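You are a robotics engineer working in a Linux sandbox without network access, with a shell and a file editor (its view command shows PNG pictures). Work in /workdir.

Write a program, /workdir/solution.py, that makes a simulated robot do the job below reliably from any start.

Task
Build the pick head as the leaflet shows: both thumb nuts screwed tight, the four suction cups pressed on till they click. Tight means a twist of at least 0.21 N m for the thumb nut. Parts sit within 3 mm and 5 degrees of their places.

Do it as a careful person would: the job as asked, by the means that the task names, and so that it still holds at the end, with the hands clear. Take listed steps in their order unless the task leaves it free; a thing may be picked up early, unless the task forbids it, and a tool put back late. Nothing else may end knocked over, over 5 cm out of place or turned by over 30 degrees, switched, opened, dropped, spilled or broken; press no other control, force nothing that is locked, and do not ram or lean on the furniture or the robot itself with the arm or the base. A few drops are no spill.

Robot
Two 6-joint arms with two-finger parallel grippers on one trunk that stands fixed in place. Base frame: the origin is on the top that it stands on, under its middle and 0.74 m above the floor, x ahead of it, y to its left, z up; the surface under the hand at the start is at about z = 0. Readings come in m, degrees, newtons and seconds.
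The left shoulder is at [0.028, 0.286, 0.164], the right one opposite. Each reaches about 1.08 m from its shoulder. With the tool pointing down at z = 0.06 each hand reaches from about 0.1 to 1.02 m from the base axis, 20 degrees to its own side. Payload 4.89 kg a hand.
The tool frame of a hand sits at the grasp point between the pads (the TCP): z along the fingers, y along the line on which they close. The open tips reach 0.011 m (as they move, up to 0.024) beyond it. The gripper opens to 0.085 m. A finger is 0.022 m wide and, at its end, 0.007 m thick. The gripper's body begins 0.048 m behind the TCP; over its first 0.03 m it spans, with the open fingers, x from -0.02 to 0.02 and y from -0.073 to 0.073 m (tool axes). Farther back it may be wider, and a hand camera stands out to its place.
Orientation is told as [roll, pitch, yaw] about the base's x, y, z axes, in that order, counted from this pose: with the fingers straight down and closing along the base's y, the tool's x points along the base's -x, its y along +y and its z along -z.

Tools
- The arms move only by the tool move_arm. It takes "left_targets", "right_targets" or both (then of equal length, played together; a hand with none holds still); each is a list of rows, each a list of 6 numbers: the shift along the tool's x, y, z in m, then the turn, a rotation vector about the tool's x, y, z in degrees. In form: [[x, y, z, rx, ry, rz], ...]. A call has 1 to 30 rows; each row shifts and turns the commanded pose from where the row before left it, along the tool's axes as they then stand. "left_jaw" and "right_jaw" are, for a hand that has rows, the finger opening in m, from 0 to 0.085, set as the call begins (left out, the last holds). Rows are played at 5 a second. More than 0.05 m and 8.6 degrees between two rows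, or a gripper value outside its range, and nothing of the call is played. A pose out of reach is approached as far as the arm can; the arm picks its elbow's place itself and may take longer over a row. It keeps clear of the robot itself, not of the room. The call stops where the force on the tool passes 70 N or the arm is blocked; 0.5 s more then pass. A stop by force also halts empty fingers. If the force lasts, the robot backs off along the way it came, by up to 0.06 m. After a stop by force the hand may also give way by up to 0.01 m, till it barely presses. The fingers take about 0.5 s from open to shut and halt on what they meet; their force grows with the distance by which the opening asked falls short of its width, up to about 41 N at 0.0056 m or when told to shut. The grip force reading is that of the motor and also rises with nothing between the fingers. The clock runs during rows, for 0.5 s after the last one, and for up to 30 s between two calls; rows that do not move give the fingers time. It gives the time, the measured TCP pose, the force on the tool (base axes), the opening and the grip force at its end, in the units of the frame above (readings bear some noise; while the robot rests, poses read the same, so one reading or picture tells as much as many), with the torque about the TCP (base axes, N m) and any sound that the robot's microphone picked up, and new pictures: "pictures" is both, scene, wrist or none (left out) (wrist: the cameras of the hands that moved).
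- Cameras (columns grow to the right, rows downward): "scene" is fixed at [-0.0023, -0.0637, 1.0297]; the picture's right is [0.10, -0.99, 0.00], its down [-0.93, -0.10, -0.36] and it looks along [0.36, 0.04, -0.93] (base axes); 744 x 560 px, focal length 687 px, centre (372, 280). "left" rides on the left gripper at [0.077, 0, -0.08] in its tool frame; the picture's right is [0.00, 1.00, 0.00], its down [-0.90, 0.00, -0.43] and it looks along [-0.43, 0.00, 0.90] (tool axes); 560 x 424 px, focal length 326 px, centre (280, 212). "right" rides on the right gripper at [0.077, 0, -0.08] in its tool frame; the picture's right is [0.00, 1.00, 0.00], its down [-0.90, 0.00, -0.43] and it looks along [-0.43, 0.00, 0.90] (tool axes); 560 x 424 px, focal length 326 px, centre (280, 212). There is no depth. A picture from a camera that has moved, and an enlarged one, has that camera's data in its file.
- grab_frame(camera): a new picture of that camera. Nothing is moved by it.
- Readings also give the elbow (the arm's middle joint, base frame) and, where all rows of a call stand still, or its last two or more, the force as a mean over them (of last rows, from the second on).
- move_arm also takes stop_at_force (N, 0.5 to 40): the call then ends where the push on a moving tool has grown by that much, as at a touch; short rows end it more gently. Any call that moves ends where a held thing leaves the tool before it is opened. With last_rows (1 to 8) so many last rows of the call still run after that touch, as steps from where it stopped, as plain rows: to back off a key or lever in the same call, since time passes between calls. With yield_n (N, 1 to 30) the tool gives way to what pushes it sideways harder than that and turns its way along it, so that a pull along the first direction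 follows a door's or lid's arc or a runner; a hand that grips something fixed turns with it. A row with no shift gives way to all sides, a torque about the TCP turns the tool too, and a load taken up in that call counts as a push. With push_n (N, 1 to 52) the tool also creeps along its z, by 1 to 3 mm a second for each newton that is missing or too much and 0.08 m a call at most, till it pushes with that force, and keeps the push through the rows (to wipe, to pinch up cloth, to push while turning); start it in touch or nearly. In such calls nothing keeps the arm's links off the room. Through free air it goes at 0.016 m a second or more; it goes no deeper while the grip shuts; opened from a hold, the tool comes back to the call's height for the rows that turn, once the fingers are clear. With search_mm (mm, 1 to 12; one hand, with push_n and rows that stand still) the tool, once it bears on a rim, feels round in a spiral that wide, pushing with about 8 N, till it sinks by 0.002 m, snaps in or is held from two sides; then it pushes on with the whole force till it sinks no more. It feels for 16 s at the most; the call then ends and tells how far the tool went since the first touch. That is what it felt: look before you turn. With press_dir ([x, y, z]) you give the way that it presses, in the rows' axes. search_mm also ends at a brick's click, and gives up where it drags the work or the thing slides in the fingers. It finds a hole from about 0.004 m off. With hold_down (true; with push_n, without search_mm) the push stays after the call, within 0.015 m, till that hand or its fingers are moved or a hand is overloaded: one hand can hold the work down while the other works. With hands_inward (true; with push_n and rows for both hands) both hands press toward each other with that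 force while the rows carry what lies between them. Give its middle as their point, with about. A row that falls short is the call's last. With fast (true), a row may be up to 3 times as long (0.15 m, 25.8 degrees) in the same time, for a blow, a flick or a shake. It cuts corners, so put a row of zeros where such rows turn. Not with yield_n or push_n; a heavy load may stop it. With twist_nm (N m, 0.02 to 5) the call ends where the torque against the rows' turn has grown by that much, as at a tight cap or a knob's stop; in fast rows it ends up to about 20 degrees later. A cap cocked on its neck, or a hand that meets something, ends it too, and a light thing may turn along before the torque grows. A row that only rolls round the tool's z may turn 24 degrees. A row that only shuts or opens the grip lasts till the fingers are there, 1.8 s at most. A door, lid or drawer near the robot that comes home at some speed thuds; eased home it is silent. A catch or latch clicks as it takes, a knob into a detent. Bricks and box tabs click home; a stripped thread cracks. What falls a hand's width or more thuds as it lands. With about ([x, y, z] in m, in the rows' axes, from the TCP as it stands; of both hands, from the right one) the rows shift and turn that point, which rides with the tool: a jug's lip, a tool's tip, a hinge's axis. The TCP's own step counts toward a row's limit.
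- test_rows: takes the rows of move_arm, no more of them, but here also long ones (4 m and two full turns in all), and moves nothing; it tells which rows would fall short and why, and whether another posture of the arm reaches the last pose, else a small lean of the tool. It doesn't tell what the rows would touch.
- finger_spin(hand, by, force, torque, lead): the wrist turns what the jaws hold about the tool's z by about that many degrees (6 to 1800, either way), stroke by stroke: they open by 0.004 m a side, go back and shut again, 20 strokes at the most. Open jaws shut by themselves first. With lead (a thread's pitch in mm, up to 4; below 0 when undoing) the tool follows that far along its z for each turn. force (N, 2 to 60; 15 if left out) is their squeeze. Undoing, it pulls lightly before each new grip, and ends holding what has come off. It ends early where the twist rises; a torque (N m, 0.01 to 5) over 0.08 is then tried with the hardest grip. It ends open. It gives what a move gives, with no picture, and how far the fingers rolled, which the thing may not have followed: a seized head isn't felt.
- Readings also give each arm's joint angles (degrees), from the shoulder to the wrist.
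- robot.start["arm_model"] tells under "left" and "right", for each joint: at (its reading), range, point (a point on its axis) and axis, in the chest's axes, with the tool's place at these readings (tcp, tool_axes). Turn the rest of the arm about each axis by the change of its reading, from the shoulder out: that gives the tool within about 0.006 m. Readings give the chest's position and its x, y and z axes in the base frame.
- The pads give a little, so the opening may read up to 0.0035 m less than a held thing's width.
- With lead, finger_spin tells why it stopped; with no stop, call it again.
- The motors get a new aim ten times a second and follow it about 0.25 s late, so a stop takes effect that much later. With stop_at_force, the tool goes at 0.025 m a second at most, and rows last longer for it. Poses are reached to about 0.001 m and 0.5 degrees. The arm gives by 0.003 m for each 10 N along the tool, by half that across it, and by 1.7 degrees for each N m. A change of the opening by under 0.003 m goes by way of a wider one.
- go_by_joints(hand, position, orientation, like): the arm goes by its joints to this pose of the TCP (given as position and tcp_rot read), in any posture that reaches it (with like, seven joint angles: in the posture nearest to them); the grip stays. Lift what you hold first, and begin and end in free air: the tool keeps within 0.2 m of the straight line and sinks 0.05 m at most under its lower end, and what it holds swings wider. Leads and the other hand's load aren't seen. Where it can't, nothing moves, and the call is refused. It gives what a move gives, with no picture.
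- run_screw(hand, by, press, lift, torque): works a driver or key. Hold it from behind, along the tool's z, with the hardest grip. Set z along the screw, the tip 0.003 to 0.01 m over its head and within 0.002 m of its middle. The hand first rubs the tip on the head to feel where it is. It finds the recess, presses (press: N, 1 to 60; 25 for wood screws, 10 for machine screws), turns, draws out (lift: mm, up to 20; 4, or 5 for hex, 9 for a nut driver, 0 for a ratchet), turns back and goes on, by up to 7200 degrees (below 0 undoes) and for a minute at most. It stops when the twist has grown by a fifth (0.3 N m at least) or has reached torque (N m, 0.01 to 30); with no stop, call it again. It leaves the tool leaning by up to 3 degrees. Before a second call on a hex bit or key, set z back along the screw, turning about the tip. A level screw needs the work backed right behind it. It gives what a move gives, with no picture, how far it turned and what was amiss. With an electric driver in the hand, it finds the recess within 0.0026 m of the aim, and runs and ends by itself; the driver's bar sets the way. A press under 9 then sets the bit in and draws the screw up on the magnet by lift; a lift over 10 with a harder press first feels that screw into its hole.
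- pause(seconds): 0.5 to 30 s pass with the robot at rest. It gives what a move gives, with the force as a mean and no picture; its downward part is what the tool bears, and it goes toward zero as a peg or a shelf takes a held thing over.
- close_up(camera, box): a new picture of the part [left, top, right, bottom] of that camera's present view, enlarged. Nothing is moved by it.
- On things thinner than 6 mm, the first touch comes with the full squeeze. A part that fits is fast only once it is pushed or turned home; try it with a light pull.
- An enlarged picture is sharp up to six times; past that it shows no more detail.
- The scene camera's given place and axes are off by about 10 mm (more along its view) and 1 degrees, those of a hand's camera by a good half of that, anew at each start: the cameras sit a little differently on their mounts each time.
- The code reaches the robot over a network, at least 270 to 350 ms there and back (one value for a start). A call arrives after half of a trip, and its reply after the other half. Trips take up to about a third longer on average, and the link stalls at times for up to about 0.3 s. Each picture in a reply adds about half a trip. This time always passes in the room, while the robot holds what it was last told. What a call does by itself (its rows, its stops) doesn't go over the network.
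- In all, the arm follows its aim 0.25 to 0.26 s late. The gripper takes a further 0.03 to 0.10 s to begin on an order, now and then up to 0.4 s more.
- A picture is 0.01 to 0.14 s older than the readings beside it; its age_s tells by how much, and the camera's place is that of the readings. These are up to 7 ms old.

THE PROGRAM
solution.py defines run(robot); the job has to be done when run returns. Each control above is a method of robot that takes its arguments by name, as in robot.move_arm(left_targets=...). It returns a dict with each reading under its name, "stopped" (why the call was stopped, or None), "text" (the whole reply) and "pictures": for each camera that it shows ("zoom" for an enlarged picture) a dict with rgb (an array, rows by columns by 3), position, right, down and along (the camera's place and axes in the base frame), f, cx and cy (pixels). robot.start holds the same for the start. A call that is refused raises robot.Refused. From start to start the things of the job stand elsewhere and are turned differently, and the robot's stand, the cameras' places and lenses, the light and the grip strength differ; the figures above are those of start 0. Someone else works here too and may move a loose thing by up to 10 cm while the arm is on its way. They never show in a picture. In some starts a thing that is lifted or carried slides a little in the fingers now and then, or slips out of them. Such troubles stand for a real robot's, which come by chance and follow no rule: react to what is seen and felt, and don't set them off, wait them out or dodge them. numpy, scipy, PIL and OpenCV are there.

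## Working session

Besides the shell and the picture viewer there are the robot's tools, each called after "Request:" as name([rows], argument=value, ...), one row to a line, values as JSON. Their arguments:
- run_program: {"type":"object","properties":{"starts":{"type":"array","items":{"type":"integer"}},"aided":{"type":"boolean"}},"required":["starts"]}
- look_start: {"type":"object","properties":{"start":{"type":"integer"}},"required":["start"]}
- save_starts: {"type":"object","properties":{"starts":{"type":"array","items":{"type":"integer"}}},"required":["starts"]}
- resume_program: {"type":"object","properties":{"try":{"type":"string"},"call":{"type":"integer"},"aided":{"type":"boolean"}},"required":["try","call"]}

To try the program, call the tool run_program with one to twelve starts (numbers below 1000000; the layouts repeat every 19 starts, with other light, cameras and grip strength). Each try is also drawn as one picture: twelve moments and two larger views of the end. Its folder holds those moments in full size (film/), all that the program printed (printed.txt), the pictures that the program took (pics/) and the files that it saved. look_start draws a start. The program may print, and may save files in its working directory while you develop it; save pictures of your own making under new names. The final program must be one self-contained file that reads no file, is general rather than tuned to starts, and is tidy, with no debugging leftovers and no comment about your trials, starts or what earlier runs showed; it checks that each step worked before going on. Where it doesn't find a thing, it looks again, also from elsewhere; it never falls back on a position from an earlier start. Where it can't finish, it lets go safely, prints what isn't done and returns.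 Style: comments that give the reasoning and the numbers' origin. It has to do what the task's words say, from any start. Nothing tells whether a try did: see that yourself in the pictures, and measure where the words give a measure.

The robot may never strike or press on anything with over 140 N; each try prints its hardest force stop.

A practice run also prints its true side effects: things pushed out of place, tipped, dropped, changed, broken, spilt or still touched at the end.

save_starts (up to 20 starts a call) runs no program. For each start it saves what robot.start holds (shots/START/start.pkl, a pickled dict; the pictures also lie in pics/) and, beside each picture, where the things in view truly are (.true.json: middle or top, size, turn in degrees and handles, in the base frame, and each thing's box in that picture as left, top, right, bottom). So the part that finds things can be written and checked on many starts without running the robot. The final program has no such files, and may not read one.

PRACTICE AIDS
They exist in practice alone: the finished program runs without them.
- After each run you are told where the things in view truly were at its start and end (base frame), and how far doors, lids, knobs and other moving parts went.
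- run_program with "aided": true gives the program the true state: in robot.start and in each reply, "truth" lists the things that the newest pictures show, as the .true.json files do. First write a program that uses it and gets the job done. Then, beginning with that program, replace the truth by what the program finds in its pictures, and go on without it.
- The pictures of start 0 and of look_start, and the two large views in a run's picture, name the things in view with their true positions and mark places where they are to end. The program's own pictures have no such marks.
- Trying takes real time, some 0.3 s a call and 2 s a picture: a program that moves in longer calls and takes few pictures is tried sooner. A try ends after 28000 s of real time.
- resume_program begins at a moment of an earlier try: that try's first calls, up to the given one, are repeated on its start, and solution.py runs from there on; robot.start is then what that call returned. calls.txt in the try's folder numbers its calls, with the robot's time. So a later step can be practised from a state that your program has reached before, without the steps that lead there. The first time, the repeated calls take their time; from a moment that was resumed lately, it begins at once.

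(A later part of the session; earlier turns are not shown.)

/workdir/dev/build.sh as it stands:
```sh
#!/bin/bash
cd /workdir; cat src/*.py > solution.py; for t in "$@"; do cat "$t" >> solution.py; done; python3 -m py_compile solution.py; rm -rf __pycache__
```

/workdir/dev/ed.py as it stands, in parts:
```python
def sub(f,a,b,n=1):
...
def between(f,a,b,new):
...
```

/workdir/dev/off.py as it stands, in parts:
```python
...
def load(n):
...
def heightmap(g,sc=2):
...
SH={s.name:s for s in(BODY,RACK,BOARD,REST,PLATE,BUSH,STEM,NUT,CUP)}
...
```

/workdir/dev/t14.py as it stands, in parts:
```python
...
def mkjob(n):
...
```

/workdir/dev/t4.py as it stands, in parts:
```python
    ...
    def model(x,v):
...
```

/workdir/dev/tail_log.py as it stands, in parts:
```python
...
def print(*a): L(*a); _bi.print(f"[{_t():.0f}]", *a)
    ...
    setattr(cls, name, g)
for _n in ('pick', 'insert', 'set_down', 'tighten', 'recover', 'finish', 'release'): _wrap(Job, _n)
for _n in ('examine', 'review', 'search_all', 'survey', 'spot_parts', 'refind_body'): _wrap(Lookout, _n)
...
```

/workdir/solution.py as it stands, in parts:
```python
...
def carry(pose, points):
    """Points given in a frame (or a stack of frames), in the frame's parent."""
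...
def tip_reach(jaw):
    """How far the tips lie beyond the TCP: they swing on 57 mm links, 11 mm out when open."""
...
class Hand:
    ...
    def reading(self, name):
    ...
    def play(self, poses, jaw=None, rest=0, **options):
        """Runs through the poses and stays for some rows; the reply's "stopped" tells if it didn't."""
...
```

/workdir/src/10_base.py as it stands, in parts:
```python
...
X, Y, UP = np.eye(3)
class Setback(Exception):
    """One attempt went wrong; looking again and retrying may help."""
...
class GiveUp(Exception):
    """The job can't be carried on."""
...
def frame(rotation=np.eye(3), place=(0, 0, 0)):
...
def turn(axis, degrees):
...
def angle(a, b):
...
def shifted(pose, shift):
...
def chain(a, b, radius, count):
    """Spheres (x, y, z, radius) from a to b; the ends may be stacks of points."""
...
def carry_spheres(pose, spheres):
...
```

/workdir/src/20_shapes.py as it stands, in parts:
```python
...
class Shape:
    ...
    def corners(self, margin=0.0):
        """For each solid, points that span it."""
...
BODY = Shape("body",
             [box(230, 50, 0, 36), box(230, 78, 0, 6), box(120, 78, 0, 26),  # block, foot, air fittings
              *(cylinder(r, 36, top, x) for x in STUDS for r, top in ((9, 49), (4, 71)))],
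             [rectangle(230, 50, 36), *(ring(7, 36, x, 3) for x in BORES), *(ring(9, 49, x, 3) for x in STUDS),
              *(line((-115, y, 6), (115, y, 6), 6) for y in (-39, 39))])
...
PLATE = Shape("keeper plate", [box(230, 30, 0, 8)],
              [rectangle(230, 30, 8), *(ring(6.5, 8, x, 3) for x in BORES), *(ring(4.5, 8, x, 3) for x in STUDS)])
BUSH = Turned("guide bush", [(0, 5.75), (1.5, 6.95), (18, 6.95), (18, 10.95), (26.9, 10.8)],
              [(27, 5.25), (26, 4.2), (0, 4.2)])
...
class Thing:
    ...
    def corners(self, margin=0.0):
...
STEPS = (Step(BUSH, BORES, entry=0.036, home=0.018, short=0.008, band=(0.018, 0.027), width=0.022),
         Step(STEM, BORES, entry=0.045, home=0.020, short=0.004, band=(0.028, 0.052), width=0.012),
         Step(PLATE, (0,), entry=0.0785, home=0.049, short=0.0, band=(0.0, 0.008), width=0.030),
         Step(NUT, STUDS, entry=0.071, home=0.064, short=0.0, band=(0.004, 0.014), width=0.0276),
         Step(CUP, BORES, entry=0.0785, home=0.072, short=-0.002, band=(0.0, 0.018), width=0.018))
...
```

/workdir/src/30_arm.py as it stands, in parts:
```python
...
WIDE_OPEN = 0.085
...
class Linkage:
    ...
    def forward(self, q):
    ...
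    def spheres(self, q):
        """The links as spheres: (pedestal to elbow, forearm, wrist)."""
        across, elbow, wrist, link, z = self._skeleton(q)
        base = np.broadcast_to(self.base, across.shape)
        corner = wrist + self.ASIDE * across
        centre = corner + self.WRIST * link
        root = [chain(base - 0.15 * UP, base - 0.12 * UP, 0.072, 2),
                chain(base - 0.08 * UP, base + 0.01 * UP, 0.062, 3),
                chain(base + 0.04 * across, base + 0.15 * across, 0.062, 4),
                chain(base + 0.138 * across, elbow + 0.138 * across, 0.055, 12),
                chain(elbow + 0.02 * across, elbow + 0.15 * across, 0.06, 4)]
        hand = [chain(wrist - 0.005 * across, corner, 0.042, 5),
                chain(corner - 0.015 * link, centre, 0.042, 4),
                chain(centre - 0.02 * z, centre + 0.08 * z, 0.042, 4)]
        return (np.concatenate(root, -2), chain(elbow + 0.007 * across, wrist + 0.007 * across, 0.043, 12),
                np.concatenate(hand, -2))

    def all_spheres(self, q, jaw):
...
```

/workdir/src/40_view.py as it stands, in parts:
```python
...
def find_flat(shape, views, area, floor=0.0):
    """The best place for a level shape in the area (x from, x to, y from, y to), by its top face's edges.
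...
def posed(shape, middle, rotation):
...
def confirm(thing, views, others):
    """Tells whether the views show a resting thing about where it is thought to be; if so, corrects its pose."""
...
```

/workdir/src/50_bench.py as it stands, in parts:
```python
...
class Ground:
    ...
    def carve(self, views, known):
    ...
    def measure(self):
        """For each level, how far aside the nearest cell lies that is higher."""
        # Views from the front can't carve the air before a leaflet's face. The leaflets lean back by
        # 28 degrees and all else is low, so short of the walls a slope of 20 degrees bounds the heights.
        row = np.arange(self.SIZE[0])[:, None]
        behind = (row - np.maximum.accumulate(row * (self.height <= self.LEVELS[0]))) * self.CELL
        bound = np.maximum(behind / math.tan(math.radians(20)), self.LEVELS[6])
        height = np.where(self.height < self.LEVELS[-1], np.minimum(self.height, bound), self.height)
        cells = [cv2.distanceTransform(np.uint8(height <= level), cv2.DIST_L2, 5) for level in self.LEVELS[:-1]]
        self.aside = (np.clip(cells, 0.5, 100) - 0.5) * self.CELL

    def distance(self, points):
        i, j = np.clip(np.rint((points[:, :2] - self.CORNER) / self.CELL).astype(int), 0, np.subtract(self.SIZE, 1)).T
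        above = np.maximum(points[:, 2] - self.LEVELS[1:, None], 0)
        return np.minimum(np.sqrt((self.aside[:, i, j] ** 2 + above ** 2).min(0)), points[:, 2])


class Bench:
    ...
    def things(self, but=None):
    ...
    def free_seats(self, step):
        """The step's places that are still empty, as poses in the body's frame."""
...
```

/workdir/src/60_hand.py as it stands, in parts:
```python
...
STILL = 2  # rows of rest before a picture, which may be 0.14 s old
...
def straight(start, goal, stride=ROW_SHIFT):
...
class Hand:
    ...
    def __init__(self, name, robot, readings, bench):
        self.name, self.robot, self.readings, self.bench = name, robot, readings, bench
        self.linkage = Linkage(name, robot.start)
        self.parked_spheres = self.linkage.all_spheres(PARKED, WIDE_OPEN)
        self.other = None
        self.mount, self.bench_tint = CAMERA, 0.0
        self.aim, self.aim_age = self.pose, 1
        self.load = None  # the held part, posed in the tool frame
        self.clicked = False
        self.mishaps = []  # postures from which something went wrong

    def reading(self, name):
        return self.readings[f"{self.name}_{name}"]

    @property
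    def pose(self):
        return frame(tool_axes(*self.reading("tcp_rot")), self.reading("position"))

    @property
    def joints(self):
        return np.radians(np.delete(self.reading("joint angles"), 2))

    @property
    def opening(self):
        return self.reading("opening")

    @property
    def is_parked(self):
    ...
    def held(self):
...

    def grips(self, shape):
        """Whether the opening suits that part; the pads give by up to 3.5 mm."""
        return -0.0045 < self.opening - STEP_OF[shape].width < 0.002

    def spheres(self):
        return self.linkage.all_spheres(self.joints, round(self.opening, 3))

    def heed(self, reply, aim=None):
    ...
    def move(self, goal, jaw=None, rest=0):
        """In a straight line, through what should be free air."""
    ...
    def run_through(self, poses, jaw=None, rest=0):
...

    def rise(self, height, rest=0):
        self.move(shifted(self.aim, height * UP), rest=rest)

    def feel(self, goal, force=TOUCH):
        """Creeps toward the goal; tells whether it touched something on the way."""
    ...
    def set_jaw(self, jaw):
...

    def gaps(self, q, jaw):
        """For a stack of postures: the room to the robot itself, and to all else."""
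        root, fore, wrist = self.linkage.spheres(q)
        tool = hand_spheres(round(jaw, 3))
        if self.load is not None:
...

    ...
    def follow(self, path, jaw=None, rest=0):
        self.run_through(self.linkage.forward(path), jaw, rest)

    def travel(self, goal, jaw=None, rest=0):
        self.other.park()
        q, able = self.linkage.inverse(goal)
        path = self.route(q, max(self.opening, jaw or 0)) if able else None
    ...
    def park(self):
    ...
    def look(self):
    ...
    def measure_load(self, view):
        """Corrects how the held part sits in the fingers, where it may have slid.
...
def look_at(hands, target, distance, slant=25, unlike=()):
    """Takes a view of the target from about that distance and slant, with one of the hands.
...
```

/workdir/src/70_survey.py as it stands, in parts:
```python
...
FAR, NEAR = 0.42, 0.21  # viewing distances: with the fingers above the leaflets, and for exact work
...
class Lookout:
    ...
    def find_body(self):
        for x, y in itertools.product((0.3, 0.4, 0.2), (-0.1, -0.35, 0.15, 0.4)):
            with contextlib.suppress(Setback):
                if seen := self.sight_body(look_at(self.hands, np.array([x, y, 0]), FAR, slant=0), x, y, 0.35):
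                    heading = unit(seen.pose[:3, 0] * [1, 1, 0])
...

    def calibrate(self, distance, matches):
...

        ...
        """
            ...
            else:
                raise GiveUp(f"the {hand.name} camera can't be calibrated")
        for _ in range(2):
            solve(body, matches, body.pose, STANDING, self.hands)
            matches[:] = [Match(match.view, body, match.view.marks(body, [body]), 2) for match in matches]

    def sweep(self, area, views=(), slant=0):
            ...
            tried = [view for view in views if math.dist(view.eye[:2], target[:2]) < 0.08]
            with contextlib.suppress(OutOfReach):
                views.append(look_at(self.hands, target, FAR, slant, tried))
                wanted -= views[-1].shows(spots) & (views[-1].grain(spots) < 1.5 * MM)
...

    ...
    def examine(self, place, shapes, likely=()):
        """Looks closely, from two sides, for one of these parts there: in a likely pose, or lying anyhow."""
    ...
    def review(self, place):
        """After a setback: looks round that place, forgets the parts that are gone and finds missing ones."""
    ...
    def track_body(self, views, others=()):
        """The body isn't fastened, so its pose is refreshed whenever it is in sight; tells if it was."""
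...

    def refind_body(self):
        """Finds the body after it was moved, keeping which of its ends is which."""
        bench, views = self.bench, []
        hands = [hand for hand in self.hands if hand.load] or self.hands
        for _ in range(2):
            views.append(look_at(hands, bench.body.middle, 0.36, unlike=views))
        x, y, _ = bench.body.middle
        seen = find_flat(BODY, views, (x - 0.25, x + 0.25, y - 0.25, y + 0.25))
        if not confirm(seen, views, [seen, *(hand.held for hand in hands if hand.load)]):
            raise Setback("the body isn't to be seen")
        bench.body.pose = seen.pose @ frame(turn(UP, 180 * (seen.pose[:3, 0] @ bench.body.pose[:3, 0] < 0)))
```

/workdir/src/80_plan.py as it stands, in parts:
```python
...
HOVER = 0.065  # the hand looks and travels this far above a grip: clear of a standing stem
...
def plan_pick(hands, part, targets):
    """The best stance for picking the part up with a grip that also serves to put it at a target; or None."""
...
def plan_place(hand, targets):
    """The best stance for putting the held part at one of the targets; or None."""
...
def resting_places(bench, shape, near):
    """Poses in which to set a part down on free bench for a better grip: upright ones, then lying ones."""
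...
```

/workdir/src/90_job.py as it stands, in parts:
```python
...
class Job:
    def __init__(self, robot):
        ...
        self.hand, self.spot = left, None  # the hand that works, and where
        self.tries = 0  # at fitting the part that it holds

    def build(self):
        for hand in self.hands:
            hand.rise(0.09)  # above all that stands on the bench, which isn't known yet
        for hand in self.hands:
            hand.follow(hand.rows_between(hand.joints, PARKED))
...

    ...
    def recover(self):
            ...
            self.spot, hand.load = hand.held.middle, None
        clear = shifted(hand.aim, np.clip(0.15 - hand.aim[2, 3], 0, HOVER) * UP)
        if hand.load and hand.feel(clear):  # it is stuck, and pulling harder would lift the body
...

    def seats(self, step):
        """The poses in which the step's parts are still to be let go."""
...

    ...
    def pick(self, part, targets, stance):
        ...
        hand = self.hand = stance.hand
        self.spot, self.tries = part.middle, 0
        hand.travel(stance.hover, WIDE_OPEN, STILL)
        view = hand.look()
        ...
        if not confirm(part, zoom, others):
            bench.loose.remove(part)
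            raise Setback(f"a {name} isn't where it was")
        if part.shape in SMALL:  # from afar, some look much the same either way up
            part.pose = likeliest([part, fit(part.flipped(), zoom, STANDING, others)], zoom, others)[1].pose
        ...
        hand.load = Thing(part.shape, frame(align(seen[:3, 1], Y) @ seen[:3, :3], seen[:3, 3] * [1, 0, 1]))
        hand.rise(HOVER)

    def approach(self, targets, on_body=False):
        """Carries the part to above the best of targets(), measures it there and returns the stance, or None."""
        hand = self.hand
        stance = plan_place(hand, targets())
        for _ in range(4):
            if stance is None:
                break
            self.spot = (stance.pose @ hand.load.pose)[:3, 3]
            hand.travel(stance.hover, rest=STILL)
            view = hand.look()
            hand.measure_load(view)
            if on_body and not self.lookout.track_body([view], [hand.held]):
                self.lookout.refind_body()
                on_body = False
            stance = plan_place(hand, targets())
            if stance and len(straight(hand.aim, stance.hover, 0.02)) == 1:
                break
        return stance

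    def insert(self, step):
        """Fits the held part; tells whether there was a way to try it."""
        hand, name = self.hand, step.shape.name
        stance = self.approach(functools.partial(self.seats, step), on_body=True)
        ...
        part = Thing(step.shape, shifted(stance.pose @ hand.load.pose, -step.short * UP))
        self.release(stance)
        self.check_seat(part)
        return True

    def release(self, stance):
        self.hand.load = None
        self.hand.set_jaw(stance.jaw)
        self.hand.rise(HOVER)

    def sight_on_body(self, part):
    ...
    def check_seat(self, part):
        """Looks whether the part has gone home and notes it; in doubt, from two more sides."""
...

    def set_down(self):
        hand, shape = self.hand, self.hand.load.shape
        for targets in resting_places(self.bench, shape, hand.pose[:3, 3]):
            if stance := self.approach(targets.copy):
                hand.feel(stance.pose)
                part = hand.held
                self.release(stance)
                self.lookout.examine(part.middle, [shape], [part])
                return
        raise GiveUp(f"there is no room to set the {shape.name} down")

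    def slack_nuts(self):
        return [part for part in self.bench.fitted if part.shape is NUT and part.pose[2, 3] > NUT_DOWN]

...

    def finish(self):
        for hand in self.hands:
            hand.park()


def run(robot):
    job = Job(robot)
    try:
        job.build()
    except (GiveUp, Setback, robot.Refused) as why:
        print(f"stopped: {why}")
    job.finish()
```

```bash
cd /workdir/dev && cat ed.py && python3 - <<'E'
from ed import *
# elbow belongs to the forearm
sub('src/30_arm.py','''        """The links as spheres: (pedestal to elbow, forearm, wrist)."""''','''        """The links as spheres: (pedestal and upper arm, elbow and forearm, wrist)."""''')
sub('src/30_arm.py','''                chain(base + 0.138 * across, elbow + 0.138 * across, 0.055, 12),
                chain(elbow + 0.02 * across, elbow + 0.15 * across, 0.06, 4)]
''','''                chain(base + 0.138 * across, elbow + 0.138 * across, 0.055, 12)]
        fore = [chain(elbow + 0.02 * across, elbow + 0.15 * across, 0.06, 4),
                chain(elbow + 0.007 * across, wrist + 0.007 * across, 0.043, 12)]
''')
sub('src/30_arm.py','''        return (np.concatenate(root, -2), chain(elbow + 0.007 * across, wrist + 0.007 * across, 0.043, 12),
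                np.concatenate(hand, -2))
''','''        return [np.concatenate(links, -2) for links in (root, fore, hand)]
''')
sub('src/50_bench.py','''        self.aside = (np.clip(cells, 0.5, 100) - 0.5) * self.CELL
''','''        self.aside = (np.clip(cells, 0.5, 100) - 0.5) * self.CELL
        # A wall may run along either side, also behind the shoulders, where the elbows swing and no camera
        # sees. It is taken to stand where the bare bench ends, less 15 mm for the elbow's coarse model.
        bare = self.points[0, (self.height <= self.LEVELS[0]).sum(0) > 8, 1]
        self.sides = bare.min() + 0.015, bare.max() - 0.015
''')
sub('src/50_bench.py','''        return np.minimum(np.sqrt((self.aside[:, i, j] ** 2 + above ** 2).min(0)), points[:, 2])
''','''        return np.min([np.sqrt((self.aside[:, i, j] ** 2 + above ** 2).min(0)), points[:, 2],
                       points[:, 1] - self.sides[0], self.sides[1] - points[:, 1]], axis=0)
''')
# hand
sub('src/60_hand.py','''        self.aim, self.aim_age = self.pose, 1
''','''        self.aim, self.aim_age = self.pose, 1
        self.perch = self.aim[2, 3]  # the height at which its last free travel ended
''')
sub('src/60_hand.py','''    def grips(self, shape):''','''    @property
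    def overhead(self):
        """The way out after coming down to something."""
        return shifted(self.aim, max(self.perch - self.aim[2, 3], 0) * UP)

    def grips(self, shape):''')
sub('src/60_hand.py','''        return self.linkage.all_spheres(self.joints, round(self.opening, 3))
''','''        spheres = self.linkage.all_spheres(self.joints, round(self.opening, 3))
        return np.vstack([spheres, carry_spheres(self.held.pose, self.load.shape.spheres)]) if self.load else spheres
''')
sub('src/60_hand.py','''    def rise(self, height, rest=0):
        self.move(shifted(self.aim, height * UP), rest=rest)

''','''    def rise(self):
        self.move(self.overhead)

''')
sub('src/60_hand.py','''        self.run_through(self.linkage.forward(path), jaw, rest)
''','''        try:
            self.run_through(self.linkage.forward(path), jaw, rest)
        finally:
            self.perch = self.aim[2, 3]
''')
sub('src/70_survey.py','''            with contextlib.suppress(OutOfReach):
                views.append(look_at(self.hands, target, FAR, slant, tried))''','''            with contextlib.suppress(Setback):
                views.append(look_at(self.hands, target, FAR, slant, tried))''')
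between('src/70_survey.py','''        for _ in range(2):
            views.append(look_at(hands, bench.body.middle, 0.36, unlike=views))''','''        bench.body.pose = seen.pose @ frame(turn(UP, 180''','''        x, y, _ = bench.body.middle
        for ahead in (0, 0.1, -0.1):  # a held plate covers the middle of each view
            views.append(look_at(hands, bench.body.middle + ahead * X, 0.36, unlike=views))
            seen = find_flat(BODY, views, (x - 0.25, x + 0.25, y - 0.25, y + 0.25))
            if len(views) > 1 and confirm(seen, views, [seen]):
                break
        else:
            raise Setback("the body isn't to be seen")
''') if 0 else None
E
grep -n "def between" -A8 ed.py
```

```text
def sub(f,a,b,n=1):
    f='/workdir/'+f; s=open(f).read(); assert s.count(a)>=1,(f,a); open(f,'w').write(s.replace(a,b) if n==0 else s.replace(a,b,n))
def between(f,a,b,new):
    f='/workdir/'+f; s=open(f).read(); i=s.index(a); j=s.index(b,i) if b else len(s); open(f,'w').write(s[:i]+new+s[j:])
3:def between(f,a,b,new):
4-    f='/workdir/'+f; s=open(f).read(); i=s.index(a); j=s.index(b,i) if b else len(s); open(f,'w').write(s[:i]+new+s[j:])
```

```bash
cd /workdir/dev && python3 - <<'E'
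from ed import *
between('src/70_survey.py','''    def refind_body(self):''',None,'''    def refind_body(self):
        """Finds the body after it was moved, keeping which of its ends is which."""
        body, views = self.bench.body, []
        hands = [hand for hand in self.hands if hand.load] or self.hands
        x, y, _ = body.middle
        for ahead in (0, 0.1, -0.1, 0):  # a held plate covers the middle of each view
            with contextlib.suppress(OutOfReach):
                views.append(look_at(hands, body.middle + ahead * X, 0.36, unlike=views))
                seen = find_flat(BODY, views, (x - 0.25, x + 0.25, y - 0.25, y + 0.25))
                if len(views) > 1 and confirm(seen, views, [seen]):
                    body.pose = seen.pose @ frame(turn(UP, 180 * (seen.pose[:3, 0] @ body.pose[:3, 0] < 0)))
                    return
        raise Setback("the body isn't to be seen")
''')
f='src/90_job.py'
sub(f,'''            hand.rise(0.09)  # above all that stands on the bench, which isn't known yet
''','''            hand.move(shifted(hand.aim, 0.09 * UP))  # above all that stands on the bench, which isn't known yet
''')
sub(f,'''        self.tries = 0  # at fitting the part that it holds
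''','''        self.source, self.tries = None, 0  # where the held part lay, and the tries at fitting it
''')
between(f,'''        clear = shifted(hand.aim, np.clip(''','''    def seats(''','''        if hand.load and hand.feel(hand.overhead):  # it is stuck, and pulling harder would lift the body
            self.spot, hand.load = hand.held.middle, None
        if not hand.load:
            hand.let_go()
            self.lookout.review(self.spot)

''')
sub('src/60_hand.py','''    def gaps(self, q, jaw):''','''    def let_go(self, jaw=None):
        self.load = None
        self.set_jaw(jaw or min(self.opening + 0.008, WIDE_OPEN))
        self.move(self.overhead)

    def gaps(self, q, jaw):''')
sub('src/60_hand.py','''    def rise(self):
        self.move(self.overhead)

''','')
sub(f,'''        self.spot, self.tries = part.middle, 0
''','''        self.spot, self.tries = part.middle, 0
''')
sub(f,'''        bench.loose.remove(part)
        # The pads centre''','''        bench.loose.remove(part)
        self.source = part.pose
        # The pads centre''')
sub(f,'''        hand.rise(HOVER)

    def approach(''','''        hand.move(hand.overhead)

    def approach(''')
between(f,'''    def approach(''','''    def insert(''','''    def approach(self, targets, on_body=False):
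        """Carries the part to above the best of targets(), measures it there and returns the stance, or None."""
        hand, aside = self.hand, np.zeros(3)
        if on_body and hand.load.shape is PLATE:  # from straight above, it would hide the whole body
            aside = self.bench.body.pose[:3, 1] * 0.065 * (-1) ** self.tries
        stance = plan_place(hand, targets())
        for _ in range(4):
            if stance is None:
                break
            self.spot = (stance.pose @ hand.load.pose)[:3, 3]
            hand.travel(shifted(stance.hover, aside), rest=STILL)
            view = hand.look()
            hand.measure_load(view)
            if on_body and not self.lookout.track_body([view]):
                self.lookout.refind_body()
            stance = plan_place(hand, targets())
            if stance and len(straight(hand.aim, shifted(stance.hover, aside), 0.02)) == 1:
                hand.move(stance.hover) if aside.any() else None
                return stance
        return None

''')
sub(f,'''        self.release(stance)
        self.check_seat(part)
        return True

    def release(self, stance):
        self.hand.load = None
        self.hand.set_jaw(stance.jaw)
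        self.hand.rise(HOVER)
''','''        hand.let_go(stance.jaw)
        self.check_seat(part)
        return True
''')
between(f,'''    def set_down(''','''    def slack_nuts(''','''    def set_down(self):
        """Puts the held part on free bench or, if there is no room, back where it came from."""
        hand, shape = self.hand, self.hand.load.shape
        for targets in (*resting_places(self.bench, shape, hand.pose[:3, 3]), [self.source]):
            if stance := self.approach(targets.copy):
                hand.feel(stance.pose)
                part = hand.held
                hand.let_go(stance.jaw)
                self.lookout.examine(part.middle, [shape], [part])
                return
        raise GiveUp(f"there is no room to set the {shape.name} down")

''')
sub(f,'''        hand.rise(HOVER)
        seen = self''','''        hand.move(hand.overhead)
        seen = self''')
between(f,'''    def finish(self):''',None,'''    def finish(self):
        """Lets go of what is still held, where it can't fall, and takes the hands away."""
        hand = self.hand
        if hand.load:
            with contextlib.suppress(GiveUp, Setback):
                self.set_down()
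        if hand.load:
            hand.feel(shifted(hand.aim, -hand.held.corners()[..., 2].min() * UP))
        if hand.load or hand.aim[2, 3] < hand.perch - 0.005:
            hand.let_go()
        for hand in self.hands:
            hand.park()

    def undone(self):
        counts = [(f"{step.shape.name} to fit", len(self.bench.free_seats(step))) for step in STEPS]
        return [f"{count} x {what}" for what, count in (*counts, ("nut to tighten", len(self.slack_nuts()))) if count]


def run(robot):
    job = Job(robot)
    for stage in (job.build, job.finish):
        try:
            stage()
        except (GiveUp, Setback, robot.Refused) as why:
            print(f"stopped: {why}")
    print("not done: " + ", ".join(job.undone()) if job.undone() else "the pick head is built")
''')
sub('dev/tail_log.py',", 'finish', 'release')",", 'finish')")
E
sed -n '/def approach/,/def insert/p' ../src/90_job.py; cat t14.py; cat t14b.py
```

```text
    def approach(self, targets, on_body=False):
        """Carries the part to above the best of targets(), measures it there and returns the stance, or None."""
        hand, aside = self.hand, np.zeros(3)
        if on_body and hand.load.shape is PLATE:  # from straight above, it would hide the whole body
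            aside = self.bench.body.pose[:3, 1] * 0.065 * (-1) ** self.tries
        stance = plan_place(hand, targets())
        for _ in range(4):
            if stance is None:
                break
            self.spot = (stance.pose @ hand.load.pose)[:3, 3]
            hand.travel(shifted(stance.hover, aside), rest=STILL)
            view = hand.look()
            hand.measure_load(view)
            if on_body and not self.lookout.track_body([view]):
                self.lookout.refind_body()
            stance = plan_place(hand, targets())
            if stance and len(straight(hand.aim, shifted(stance.hover, aside), 0.02)) == 1:
                hand.move(stance.hover) if aside.any() else None
                return stance
        return None

    def insert(self, step):
from off import *
import types
class Rb:
    Refused=Exception
def mkjob(n):
    d=load(n); r=Rb(); r.start=d['start']; J=Job(r); B=J.bench
    for h in J.hands:
        h.mount=d['mount'][h.name]; h.bench_tint=d['tint'][h.name]
        q=np.degrees(PARKED); h.readings[h.name+'_joint angles']=np.insert(q,2,0)
    K=fixed(n); B.body=K[0]; B.fixtures=[K[1],K[2],K[4]]; B.loose=[K[3]]
    return J,d
if __name__=='__main__':
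  for n in map(int,sys.argv[1:]):
    J,d=mkjob(n); B=J.bench; t0=time.time(); ex=[]
    J.lookout.examine=lambda p,s: ex.append(s[0].name[-4:]+str((p*1000).round().astype(int))+("*" if near_truth(d,p)[1]<.03 else ""))
    J.lookout.spot_parts(d['V'],J.lookout.area()); o=[]
    for p in B.loose[1:]:
        t,dist=near_truth(d,p.middle); e=(p.middle-t['centre'])*1000
        if t['name']!=p.shape.name or abs(e).max()>1.6 or t['tilt']: o.append(f"{p.shape.name}/{t['name']} {e.round(1)} t{t['tilt']}")
    print(n,len(B.loose)-1,f'{time.time()-t0:.1f}s',o,ex)
    pickle.dump([(k.shape.name,k.pose) for k in B.loose],open(f'/workdir/dev/loose{n}.pkl','wb'))
from t14 import *
import S
S.FLOOR=float(sys.argv[1])
for n in (0,1,2,3,4,7,10,11,16,17,18):
    J,d=mkjob(n); B=J.bench; t0=time.time(); ex=[]; Ls={}
    J.lookout.examine=lambda p,s: ex.append(s[0].name[-4:]+str((p*1000).round().astype(int))+("*" if near_truth(d,p)[1]<.03 else ""))
    J.lookout.spot_parts(d['V'],J.lookout.area()); o=[]
    for p in B.loose[1:]:
        t,dist=near_truth(d,p.middle); e=(p.middle-t['centre'])*1000; l=likeness(p,best_views(d['V'],p.middle,4),B.things(but=p))
        if t['name']!=p.shape.name or abs(e).max()>1.6 or t['tilt']: o.append(f"{p.shape.name}/{t['name']} {e.round(1)} t{t['tilt']} L{l:.2f}")
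        else: Ls.setdefault(p.shape.name[-4:],[]).append(l)
    print(n,len(B.loose)-1,f'{time.time()-t0:.1f}s',{k:round(float(min(v)),2) for k,v in Ls.items()},*o,*ex)
```

```bash
cd /workdir/dev && python3 - <<'E'
from ed import *
sub('src/90_job.py','''                hand.move(stance.hover) if aside.any() else None
''','''                if aside.any():
                    hand.travel(stance.hover)
''')
E
cat > t20.py <<'E'
from t14 import *
for n in map(int,sys.argv[1:]):
    J,d=mkjob(n); B=J.bench; t0=time.time()
    B.loose=[Thing(SH[a],b) for a,b in pickle.load(open(f'/workdir/dev/loose{n}.pkl','rb'))]
    B.ground.carve(d['V'],B.things()); out=[]
    for st in STEPS:
        for p in [p for p in B.loose if p.shape is st.shape]:
            s=plan_pick(J.hands,p,J.seats(st))
            if s is None or s.flaw>12: out.append(f"{p.shape.name[-4:]}{(p.middle*1000).round()[:2]}"+(f" {s.hand.name} f{s.flaw:.0f} lean{angle(-s.pose[:3,2],UP):.0f}" if s else " NONE"))
            B.loose.remove(p); B.fitted.append(Thing(p.shape,B.free_seats(st)[0]))
    print(n,np.round(B.ground.sides,3),f'{time.time()-t0:.0f}s',*out,sep=' | ')
E
OMP_NUM_THREADS=1 timeout 500 python3 t20.py 0 1 2 3 4 7 10 11 16 17 18
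```

```text
0 | [-0.617  0.881] | 9s |  nut[ 201. -318.] left f13 lean15
1 | [-0.517  0.793] | 7s | stem[195. 376.] left f17 lean30
2 | [-0.617  0.881] | 10s | stem[86. 51.] left f16 lean15 |  nut[ 137. -303.] left f13 lean0
3 | [-0.517  0.881] | 11s |  cup[124.   8.] left f16 lean0
4 | [-0.517  0.881] | 13s | bush[212. 367.] left f14 lean30 |  nut[  65. -278.] left f28 lean30
7 | [-0.565  0.881] | 10s |  cup[ 231. -413.] right f14 lean15
10 | [-0.517  0.769] | 11s |  cup[ 319. -395.] left f12 lean15 |  cup[ 107. -140.] left f12 lean15
11 | [-0.517  0.881] | 10s |  cup[ 192. -302.] left f14 lean0
16 | [-0.513  0.709] | 19s | stem[162. 365.] right f20 lean15 |  nut[  28. -224.] left f26 lean30 |  cup[106. -25.] left f21 lean0 |  cup[ 95. -96.] left f12 lean15
17 | [-0.517  0.881] | 17s |  nut[ 169. -352.] left f22 lean15 |  cup[109.  -6.] left f23 lean15
18 | [-0.565  0.881] | 14s |  cup[ 173. -428.] left f36 lean45
```

```bash
cd /workdir && cat > dev/tail_break.py <<'E'
import os as _os
_tighten = Job.tighten
def _tt(self):
    nut = self.slack_nuts()[0]; _tighten(self); h = self.hand
    if self.slack_nuts() or _S.get('broke'): return
    _S['broke'] = 1
    g = h.aim.copy(); g[:3, 3] = carry(self.bench.body.pose @ nut.pose, UP * (0.004 + tip_reach(.0276)))
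    h.move(shifted(g, .02 * UP), .036, rest=1); h.feel(g); h.set_jaw(0)
    for sign, n in ((1, 3), (-1, 14)):
        out = []
        for i in range(n):
            r = h.play([h.aim @ frame(turn(UP, sign * (1.0 if i < 8 else 3)))], rest=4, twist_nm=.4); out.append(f"{h.reading('tcp_rot')[2]:.1f}:{h.reading('wrist_torque')[2]}")
        print('twist', sign, *out)
    h.let_go(.04); nut.pose[2, 3] = 0.06
Job.tighten = _tt
E
dev/build.sh dev/tail_log.py dev/tail_break.py && python3 -c "import ast;ast.parse(open('solution.py').read())"
```

```text
(no output)
```

Request:
run_program(starts=[0,10])

```text
start 0: the program ran to its end; ended at 700 s after 336 calls; force stops 0; side effects: none; picture: runs/015_start0/film.png
truly, at the start (base frame, m): guide bush middle [0.195, 0.002, 0.014], turned 56.0 degrees; nozzle stem middle [0.228, 0.29, 0.029], turned -147.0 degrees; guide bush middle [0.178, 0.147, 0.014], turned -33.0 degrees; nozzle stem middle [0.5, 0.159, 0.029], turned 69.0 degrees; guide bush middle [0.303, 0.293, 0.014], turned 41.0 degrees; nozzle stem middle [0.114, 0.036, 0.029], turned 57.0 degrees; guide bush middle [0.45, 0.153, 0.014], turned -39.0 degrees; nozzle stem middle [0.395, 0.142, 0.029], turned -65.0 degrees; keeper plate middle [0.409, -0.023, 0.018], turned -81.0 degrees; suction cup middle [0.425, -0.208, 0.009], turned -87.0 degrees; suction cup middle [0.417, -0.247, 0.009], turned 72.0 degrees; suction cup middle [0.35, -0.049, 0.009], turned -101.0 degrees; suction cup middle [0.377, -0.175, 0.009], turned 146.0 degrees; thumb nut middle [0.201, -0.318, 0.007], turned -75.0 degrees; thumb nut middle [0.425, -0.375, 0.007], turned 33.0 degrees; leaflet middle [0.616, -0.109, 0.133], turned -94.0 degrees
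truly, at the end (base frame, m): guide bush middle [0.28, -0.041, 0.032], turned 54.0 degrees; nozzle stem middle [0.236, 0.222, 0.009], turned -178.0 degrees; guide bush middle [0.28, -0.077, 0.032], turned -100.0 degrees; nozzle stem middle [0.28, -0.114, 0.049], turned 0.0 degrees; guide bush middle [0.28, -0.149, 0.032], turned 18.0 degrees; nozzle stem middle [0.28, -0.041, 0.049], turned 62.0 degrees; guide bush middle [0.28, -0.114, 0.032], turned -1.0 degrees; nozzle stem middle [0.281, -0.077, 0.049], turned -99.0 degrees; keeper plate middle [0.409, -0.023, 0.018], turned -81.0 degrees; suction cup middle [0.425, -0.208, 0.009], turned -87.0 degrees; suction cup middle [0.417, -0.247, 0.009], turned 72.0 degrees; suction cup middle [0.35, -0.049, 0.009], turned -101.0 degrees; suction cup middle [0.377, -0.175, 0.009], turned 146.0 degrees; thumb nut middle [0.201, -0.318, 0.007], turned -75.0 degrees; thumb nut middle [0.425, -0.375, 0.007], turned 33.0 degrees
[350] setback: the right arm stopped: stopped in row 1 (right hand): the held thing left the tool; the commanded pose is now the measured one
[389] setback: there is no room to grip a nozzle stem
[410] setback: there is no room to grip a nozzle stem
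[450] setback: there is no room to grip a nozzle stem
[472] setback: there is no room to grip a nozzle stem
[527] setback: there is no room to grip a nozzle stem
[546] setback: there is no room to grip a nozzle stem
[601] setback: there is no room to grip a nozzle stem
[621] setback: there is no room to grip a nozzle stem
[674] setback: there is no room to grip a nozzle stem
[693] setback: there is no room to grip a nozzle stem
[693] stopped: too many setbacks
[699] not done: 1 x nozzle stem to fit, 1 x keeper plate to fit, 2 x thumb nut to fit, 4 x suction cup to fit
[699] fitted 7 real 1156 cpu 158 calls 336

start 10: the program ran to its end; ended at 440 s after 204 calls; force stops 0; side effects: none; picture: runs/015_start10/film.png
truly, at the start (base frame, m): guide bush middle [0.369, 0.214, 0.014], turned -52.0 degrees; nozzle stem middle [0.48, 0.193, 0.029], turned -176.0 degrees; guide bush middle [0.399, 0.149, 0.014], turned 83.0 degrees; nozzle stem middle [0.142, 0.216, 0.029], turned 144.0 degrees; guide bush middle [0.219, 0.193, 0.014], turned 27.0 degrees; nozzle stem middle [0.352, 0.121, 0.008], turned 104.0 degrees; guide bush middle [0.453, 0.242, 0.014], turned -12.0 degrees; nozzle stem middle [0.203, -0.015, 0.029], turned -121.0 degrees; keeper plate middle [0.4, 0.005, 0.018], turned -90.0 degrees; suction cup middle [0.442, 0.0, 0.009], turned -115.0 degrees; suction cup middle [0.351, 0.063, 0.009], turned 176.0 degrees; suction cup middle [0.107, -0.14, 0.009], turned -9.0 degrees; thumb nut middle [0.396, -0.178, 0.007], turned 136.0 degrees; thumb nut middle [0.098, -0.083, 0.007], turned 66.0 degrees; leaflet middle [0.59, -0.059, 0.133], turned -96.0 degrees; plate rest middle [0.4, 0.005, 0.007], turned -90.0 degrees
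truly, at the end (base frame, m): guide bush middle [0.28, 0.023, 0.032], turned -25.0 degrees; nozzle stem middle [0.48, 0.193, 0.029], turned -176.0 degrees; guide bush middle [0.28, 0.059, 0.032], turned 33.0 degrees; nozzle stem middle [0.142, 0.216, 0.029], turned 144.0 degrees; guide bush middle [0.28, -0.013, 0.032], turned -7.0 degrees; nozzle stem middle [0.352, 0.121, 0.008], turned 104.0 degrees; guide bush middle [0.53, 0.244, 0.014], turned -163.0 degrees; nozzle stem middle [0.203, -0.015, 0.029], turned -121.0 degrees; keeper plate middle [0.4, 0.005, 0.018], turned -90.0 degrees; suction cup middle [0.442, 0.0, 0.009], turned -115.0 degrees; suction cup middle [0.351, 0.063, 0.009], turned 176.0 degrees; suction cup middle [0.107, -0.14, 0.009], turned -9.0 degrees; suction cup middle [0.319, -0.395, 0.009], turned 81.0 degrees; thumb nut middle [0.396, -0.178, 0.007], turned 136.0 degrees; thumb nut middle [0.098, -0.083, 0.007], turned 66.0 degrees
[255] setback: the right arm stopped: stopped in row 2 (right hand): the held thing left the tool; the commanded pose is now the measured one
[276] setback: there is no room to grip a guide bush
[294] setback: there is no room to grip a guide bush
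[312] setback: there is no room to grip a guide bush
[329] setback: there is no room to grip a guide bush
[346] setback: there is no room to grip a guide bush
[363] setback: there is no room to grip a guide bush
[380] setback: there is no room to grip a guide bush
[397] setback: there is no room to grip a guide bush
[414] setback: there is no room to grip a guide bush
[431] setback: there is no room to grip a guide bush
[431] stopped: too many setbacks
[439] not done: 1 x guide bush to fit, 4 x nozzle stem to fit, 1 x keeper plate to fit, 2 x thumb nut to fit, 4 x suction cup to fit
[439] fitted 3 real 691 cpu 75 calls 204
```

```bash
cd /workdir && grep -n "setback: the right" -B14 -A42 runs/015_start0/log.txt | cut -c1-200; echo; grep -n "setback: the right" -B10 -A24 runs/015_start10/log.txt | cut -c1-200
```

```text
105-[ 325.6 c162]   #40 approach/measure_load stem [ 280.4 -114.   115.6] t0.2 d[ 0.2 -0.  -0.1] [-0.1  0.3  0. ] L0.43
106-[ 325.6 c162]       guess 1 d[ 0.2  0.2 -1.1] t0.3 L0.58
107-[ 325.6 c162]       guess 13 d[ 4.1 -3.6  7.1] t1.9 L0.54
108-[ 325.6 c162]   #41 track_body/confirm body [280.2 -94.8  35.5] t0.0 d[ 0.2 -0.1 -0. ] [-0. -0.  0.] L0.93
109-[ 328.3 c164]     move_arm r {'stop_at_force': 6} at [ 280.3 -113.6   81.1] [-0.3, 0.0, 134.7] op11.4 F[0.1, 0.5, 0.0] T0.0
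110-[ 334.5 c168]   #42 track_body/confirm body [280.1 -94.7  35.5] t0.0 d[-0.1  0.1  0. ] [ 0. -0. -0.] L0.97
111-[ 334.5 c169]   #43 check_seat/sight_on_body stem [ 280.3 -113.1   48.7] t0.6 d[-0.  -0.3 -0.5] [0.4 0.5 0. ] L0.80
112-[ 334.5 c169] pick stem [227.5 290.1  29.2] t0.0 right [228. 290.  55.] lean0 jaw24 f6
113-[ 339.7 c172]   #44 pick/confirm stem [227.4 289.9  29.2] t0.0 d[-0.1 -0.2 -0. ] [ 0.   0.  -2.3] L0.71
114-[ 339.7 c172]   #45 g/pick stem [227.5 288.2  29.2] t180.0 d[ 0.1 -1.7 -0. ] [-0.   0.   5.7] L0.45
115-[ 342.5 c174]     move_arm r {'stop_at_force': 6} at [226.1 290.4  55.2] [0.1, 0.1, 95.3] op24.4 F[1.2, -0.1, -0.3] T0.02
116-[ 346.7 c175]     move_arm r {'right_jaw': 0.0} at [226.1 290.4  55.3] [0.1, 0.1, 95.3] op12.0 F[0.0, 0.5, 0.7] T-0.03
117-[ 349.1 c176] insert
118-[ 349.1 c177]     move_arm r {} at [228.5 290.8 120.9] [0.0, 0.2, 95.4] op0.0 F[-0.6, 0.0, 0.0] T0.0 stopped in row 1 (right hand): the held thing left the tool; the commanded pose is now the meas
119:[ 350.1 c177] setback: the right arm stopped: stopped in row 1 (right hand): the held thing left the tool; the commanded pose is now the measured one
120-[ 350.1 c177] recover
121-[ 352.5 c179] review [229. 290.  95.]
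122-[ 364.9 c185] spot_parts
123-[ 364.9 c185] examine [269. 174.  40.]
124-[ 374.0 c191]   #46 search stem [269.7 170.6  25.7] t152.6 L0.37
125-[ 374.0 c191] examine [233. 243.   8.]
126-[ 388.8 c197]   #47 search stem [235.9 222.3   9.2] t98.3 L0.62
127-[ 388.8 c197] setback: there is no room to grip a nozzle stem
128-[ 388.8 c197] recover
129-[ 398.0 c199] review [236. 222.   9.]
130-[ 410.4 c205]   #48 review/confirm stem [235.9 222.4   9.2] t98.3 d[-0.1  0.1 -0. ] [0.  0.  0.4] L0.42
131-[ 410.4 c205] spot_parts
132-[ 410.4 c205] setback: there is no room to grip a nozzle stem
133-[ 410.4 c205] recover
134-[ 414.9 c207] review [236. 222.   9.]
135-[ 426.9 c213]   #49 review/confirm stem [235.7 222.3   9.2] t98.3 d[-1.3 -0.3 -0. ] [-0. -0.  2.] L0.29
136-[ 426.9 c213] spot_parts
137-[ 426.9 c213] examine [267. 211.  40.]
138-[ 436.2 c219]   #50 search stem [239.4 240.5  28.8] t142.7 L0.28
139-[ 436.2 c219] examine [234. 244.   8.]
140-[ 450.5 c225]   #51 search stem [235.8 222.5   9. ] t98.3 L0.61
141-[ 450.5 c225] setback: there is no room to grip a nozzle stem
142-[ 450.5 c225] recover
143-[ 460.1 c227] review [236. 222.   9.]
144-[ 472.5 c233]   #52 review/confirm stem [235.9 222.6   9. ] t98.3 d[-0.2  0.1 -0. ] [0.  0.  0.7] L0.42
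145-[ 472.5 c233] spot_parts
146-[ 472.5 c233] setback: there is no room to grip a nozzle stem
147-[ 472.5 c233] recover
148-[ 477.0 c235] review [236. 223.   9.]
149-[ 489.0 c241]   #53 review/confirm stem [235.7 222.5   9. ] t98.3 d[-1.7 -0.3 -0. ] [-0.  -0.   2.9] L0.27
150-[ 489.0 c241] spot_parts
151-[ 489.0 c241] examine [267. 212.  40.]
152-[ 497.9 c247]   #54 search stem [269.3 212.2  25.3] t151.7 L0.34
153-[ 497.9 c247] examine [267. 173.  40.]
154-[ 512.8 c253]   #55 search stem [269.7 169.4  24.7] t150.7 L0.30
155-[ 512.8 c253] examine [234. 245.   8.]
156-[ 527.0 c259]   #56 search stem [235.9 222.2   8.9] t98.4 L0.57
157-[ 527.0 c259] setback: there is no room to grip a nozzle stem
158-[ 527.0 c259] recover
159-[ 536.3 c261] review [236. 222.   9.]
160-[ 546.3 c267]   #57 review/confirm stem [236.2 222.4   8.9] t98.4 d[-0.5  0.1  0. ] [-0.  -0.   1.8] L0.38
161-[ 546.3 c267] spot_parts

61-[ 235.0 c104]     move_arm r {'stop_at_force': 6} at [280.6  22.2  64. ] [-0.1, 0.2, -59.7] op21.1 F[-0.4, 2.9, 0.5] T-0.01
62-[ 240.7 c108]   #22 track_body/confirm body [280.    5.   35.5] t0.0 d[ 0.3  0.2 -0. ] [ 0. -0.  0.] L0.94
63-[ 240.7 c109]   #23 check_seat/sight_on_body bush [280.  23.  31.] t0.1 d[ 0.1 -0.  -0.4] [ 0.1 -0.  -0. ] L0.95
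64-[ 240.7 c109] pick bush [452.6 241.8  13.4] t0.0 right [453. 242.  37.] lean0 jaw34 f0
65-[ 245.1 c112]   #24 pick/confirm bush [452.8 242.5  13.4] t0.0 d[ 0.2  0.8 -0. ] [-0.  -0.  -2.3] L0.92
66-[ 245.1 c112]   #25 pick/confirm stem [480.  193.6  29.3] t0.0 d[ 0.2  0.7 -0. ] [-0.   0.  -2.6] L0.59
67-[ 247.4 c114]     move_arm r {'stop_at_force': 6} at [453.  243.   37.1] [0.1, 0.0, -87.2] op33.6 F[-0.4, 0.5, -0.5] T0.03
68-[ 251.6 c115]     move_arm r {'right_jaw': 0.0} at [453.2 243.   37.4] [0.1, 0.0, -87.2] op21.5 F[0.6, 1.0, 0.3] T0.0
69-[ 254.2 c116] insert
70-[ 254.2 c117]     move_arm r {} at [452.2 241.6 102.4] [0.0, -0.1, -87.4] op0.2 F[-0.1, -0.3, 0.5] T0.02 stopped in row 2 (right hand): the held thing left the tool; the commanded pose is now the m
71:[ 255.4 c117] setback: the right arm stopped: stopped in row 2 (right hand): the held thing left the tool; the commanded pose is now the measured one
72-[ 255.4 c117] recover
73-[ 257.6 c119] review [452. 241.  78.]
74-[ 267.9 c125]   #26 review/confirm stem [480.  193.6  29.3] t0.0 d[ 0.1 -0.1  0. ] [-0. -0. -5.] L0.53
75-[ 267.9 c125] spot_parts
76-[ 267.9 c125] examine [528. 245.   8.]
77-[ 276.2 c131]   #27 search bush [529.8 243.8  13. ] t180.0 L0.91
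78-[ 276.2 c131] setback: there is no room to grip a guide bush
79-[ 276.2 c131] recover
80-[ 283.6 c133] review [530. 244.  13.]
81-[ 293.9 c139]   #28 review/confirm bush [530.  243.7  13. ] t180.0 d[ 0.2 -0.1  0. ] [-0. -0. -1.] L0.81
82-[ 293.9 c139] spot_parts
83-[ 293.9 c139] setback: there is no room to grip a guide bush
84-[ 293.9 c139] recover
85-[ 299.4 c141] review [530. 244.  13.]
86-[ 311.8 c147]   #29 review/confirm bush [529.9 243.7  13. ] t180.0 d[-0.1  0.  -0. ] [ 0.  -0.   4.4] L0.81
87-[ 311.8 c147] spot_parts
88-[ 311.8 c147] setback: there is no room to grip a guide bush
89-[ 311.8 c147] recover
90-[ 316.8 c149] review [530. 244.  13.]
91-[ 328.6 c155]   #30 review/confirm bush [530.  243.9  13. ] t180.0 d[0.1 0.2 0. ] [-0.  -0.   4.3] L0.79
92-[ 328.6 c155] spot_parts
93-[ 328.6 c155] setback: there is no room to grip a guide bush
94-[ 328.6 c155] recover
95-[ 333.8 c157] review [530. 244.  13.]
```

View /workdir/runs/015_start0/film.png

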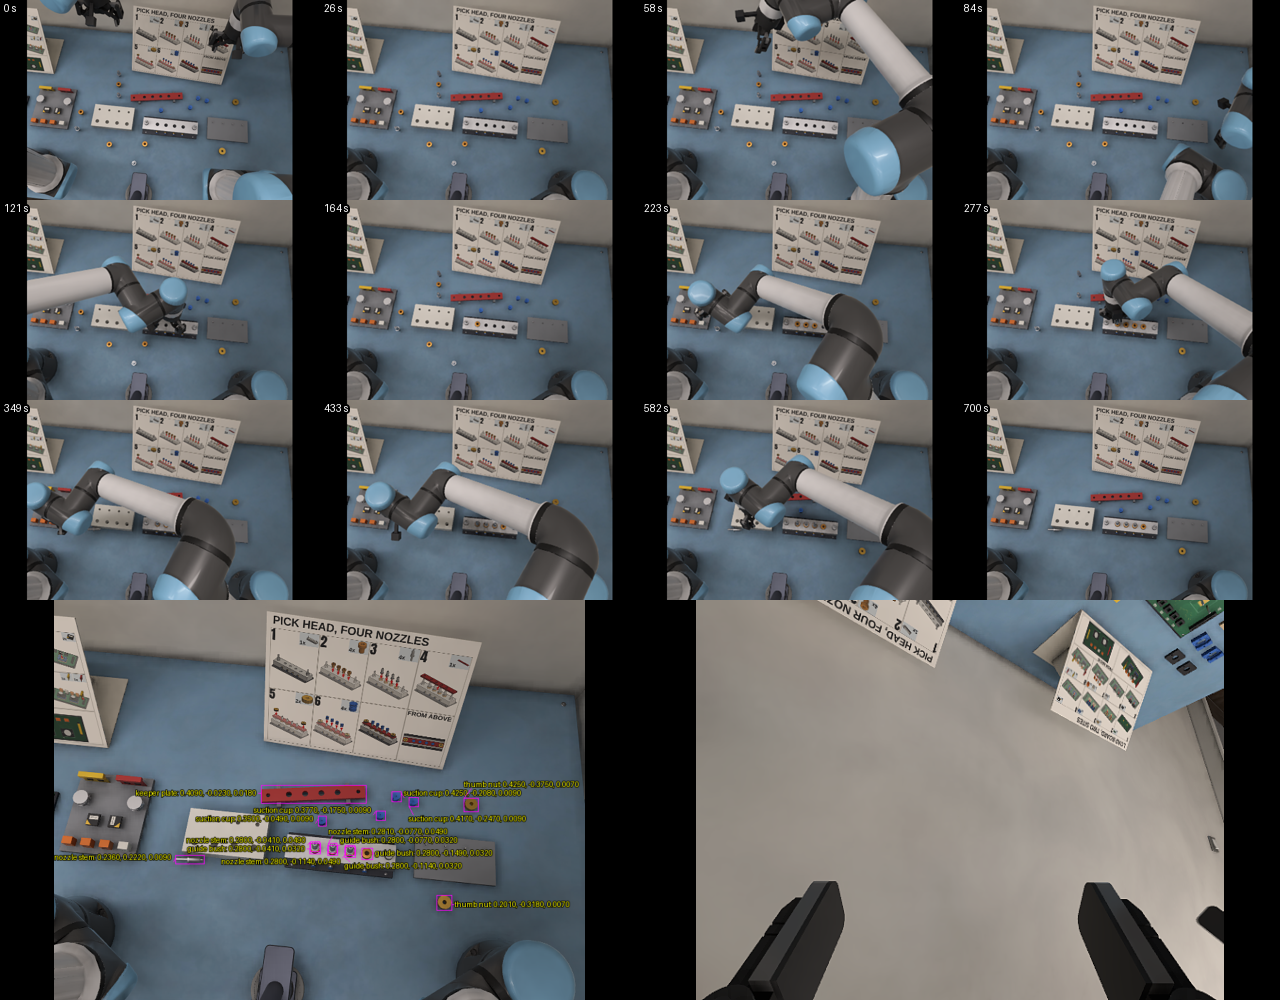

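```bash
cd /workdir/dev && grep -n "left the tool" -B3 ../runs/013_start10/log.txt | cut -c1-190; cat > t21.py <<'E'
from t14 import *
J,d=mkjob(10); B=J.bench
B.loose=[Thing(SH[a],b) for a,b in pickle.load(open(f'/workdir/dev/loose10.pkl','rb'))]
B.ground.carve(d['V'],B.things())
B.loose=[p for p in B.loose if p.shape is not BUSH]
p=posed(BUSH,np.array([.53,.244,.0135]),turn(X,180)); B.loose.append(p)
for T in resting_places(B,BUSH,p.middle):
    t0=time.time(); s=plan_pick(J.hands,p,T); print(len(T),T[0][:3,3],s and (s.hand.name,s.flaw,angle(-s.pose[:3,2],UP)),time.time()-t0)
p.pose=posed(BUSH,np.array([.40,-.3,.0135]),turn(X,180)).pose
for T in resting_places(B,BUSH,p.middle):
    t0=time.time(); s=plan_pick(J.hands,p,T); print(len(T),T[0][:3,3],s and (s.hand.name,s.flaw,angle(-s.pose[:3,2],UP)),time.time()-t0)
im=heightmap(B.ground,3); g=B.ground
for t in B.things():
    for c in t.corners():
        uv=(np.array(g.SIZE)-1-(c[:,:2]-g.CORNER)/g.CELL)[:,::-1]*3
        cv2.polylines(im,[cv2.convexHull(uv.astype(np.int32))],True,(0,0,0))
cv2.imwrite('/workdir/pics/m.png',im)
E
OMP_NUM_THREADS=1 python3 t21.py
```

```text
58-[ 240.2 c101]     move_arm r {'right_jaw': 0.0} at [369.  213.   36.1] [0.1, 0.1, -83.3] op21.1 F[-0.1, 0.6, 1.6] T-0.02
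59-[ 242.6 c102] insert
60-[ 242.6 c102] set_down
61:[ 242.6 c103]     move_arm r {} at [367.5 213.2 102.5] [0.0, 0.0, -83.3] op0.0 F[-0.1, 0.3, 0.4] T0.02 stopped in row 1 (right hand): the held thing left the tool; the commanded pose is n
62:[ 243.8 c103] setback: the right arm stopped: stopped in row 1 (right hand): the held thing left the tool; the commanded pose is now the measured one
4 [0.46 0.12 0.  ] None 0.12998080253601074
16 [0.4465 0.12   0.0109] None 1.8033666610717773
4 [ 0.4  -0.14  0.  ] None 0.012355566024780273
16 [ 0.3865 -0.14    0.0109] None 1.8155312538146973
```

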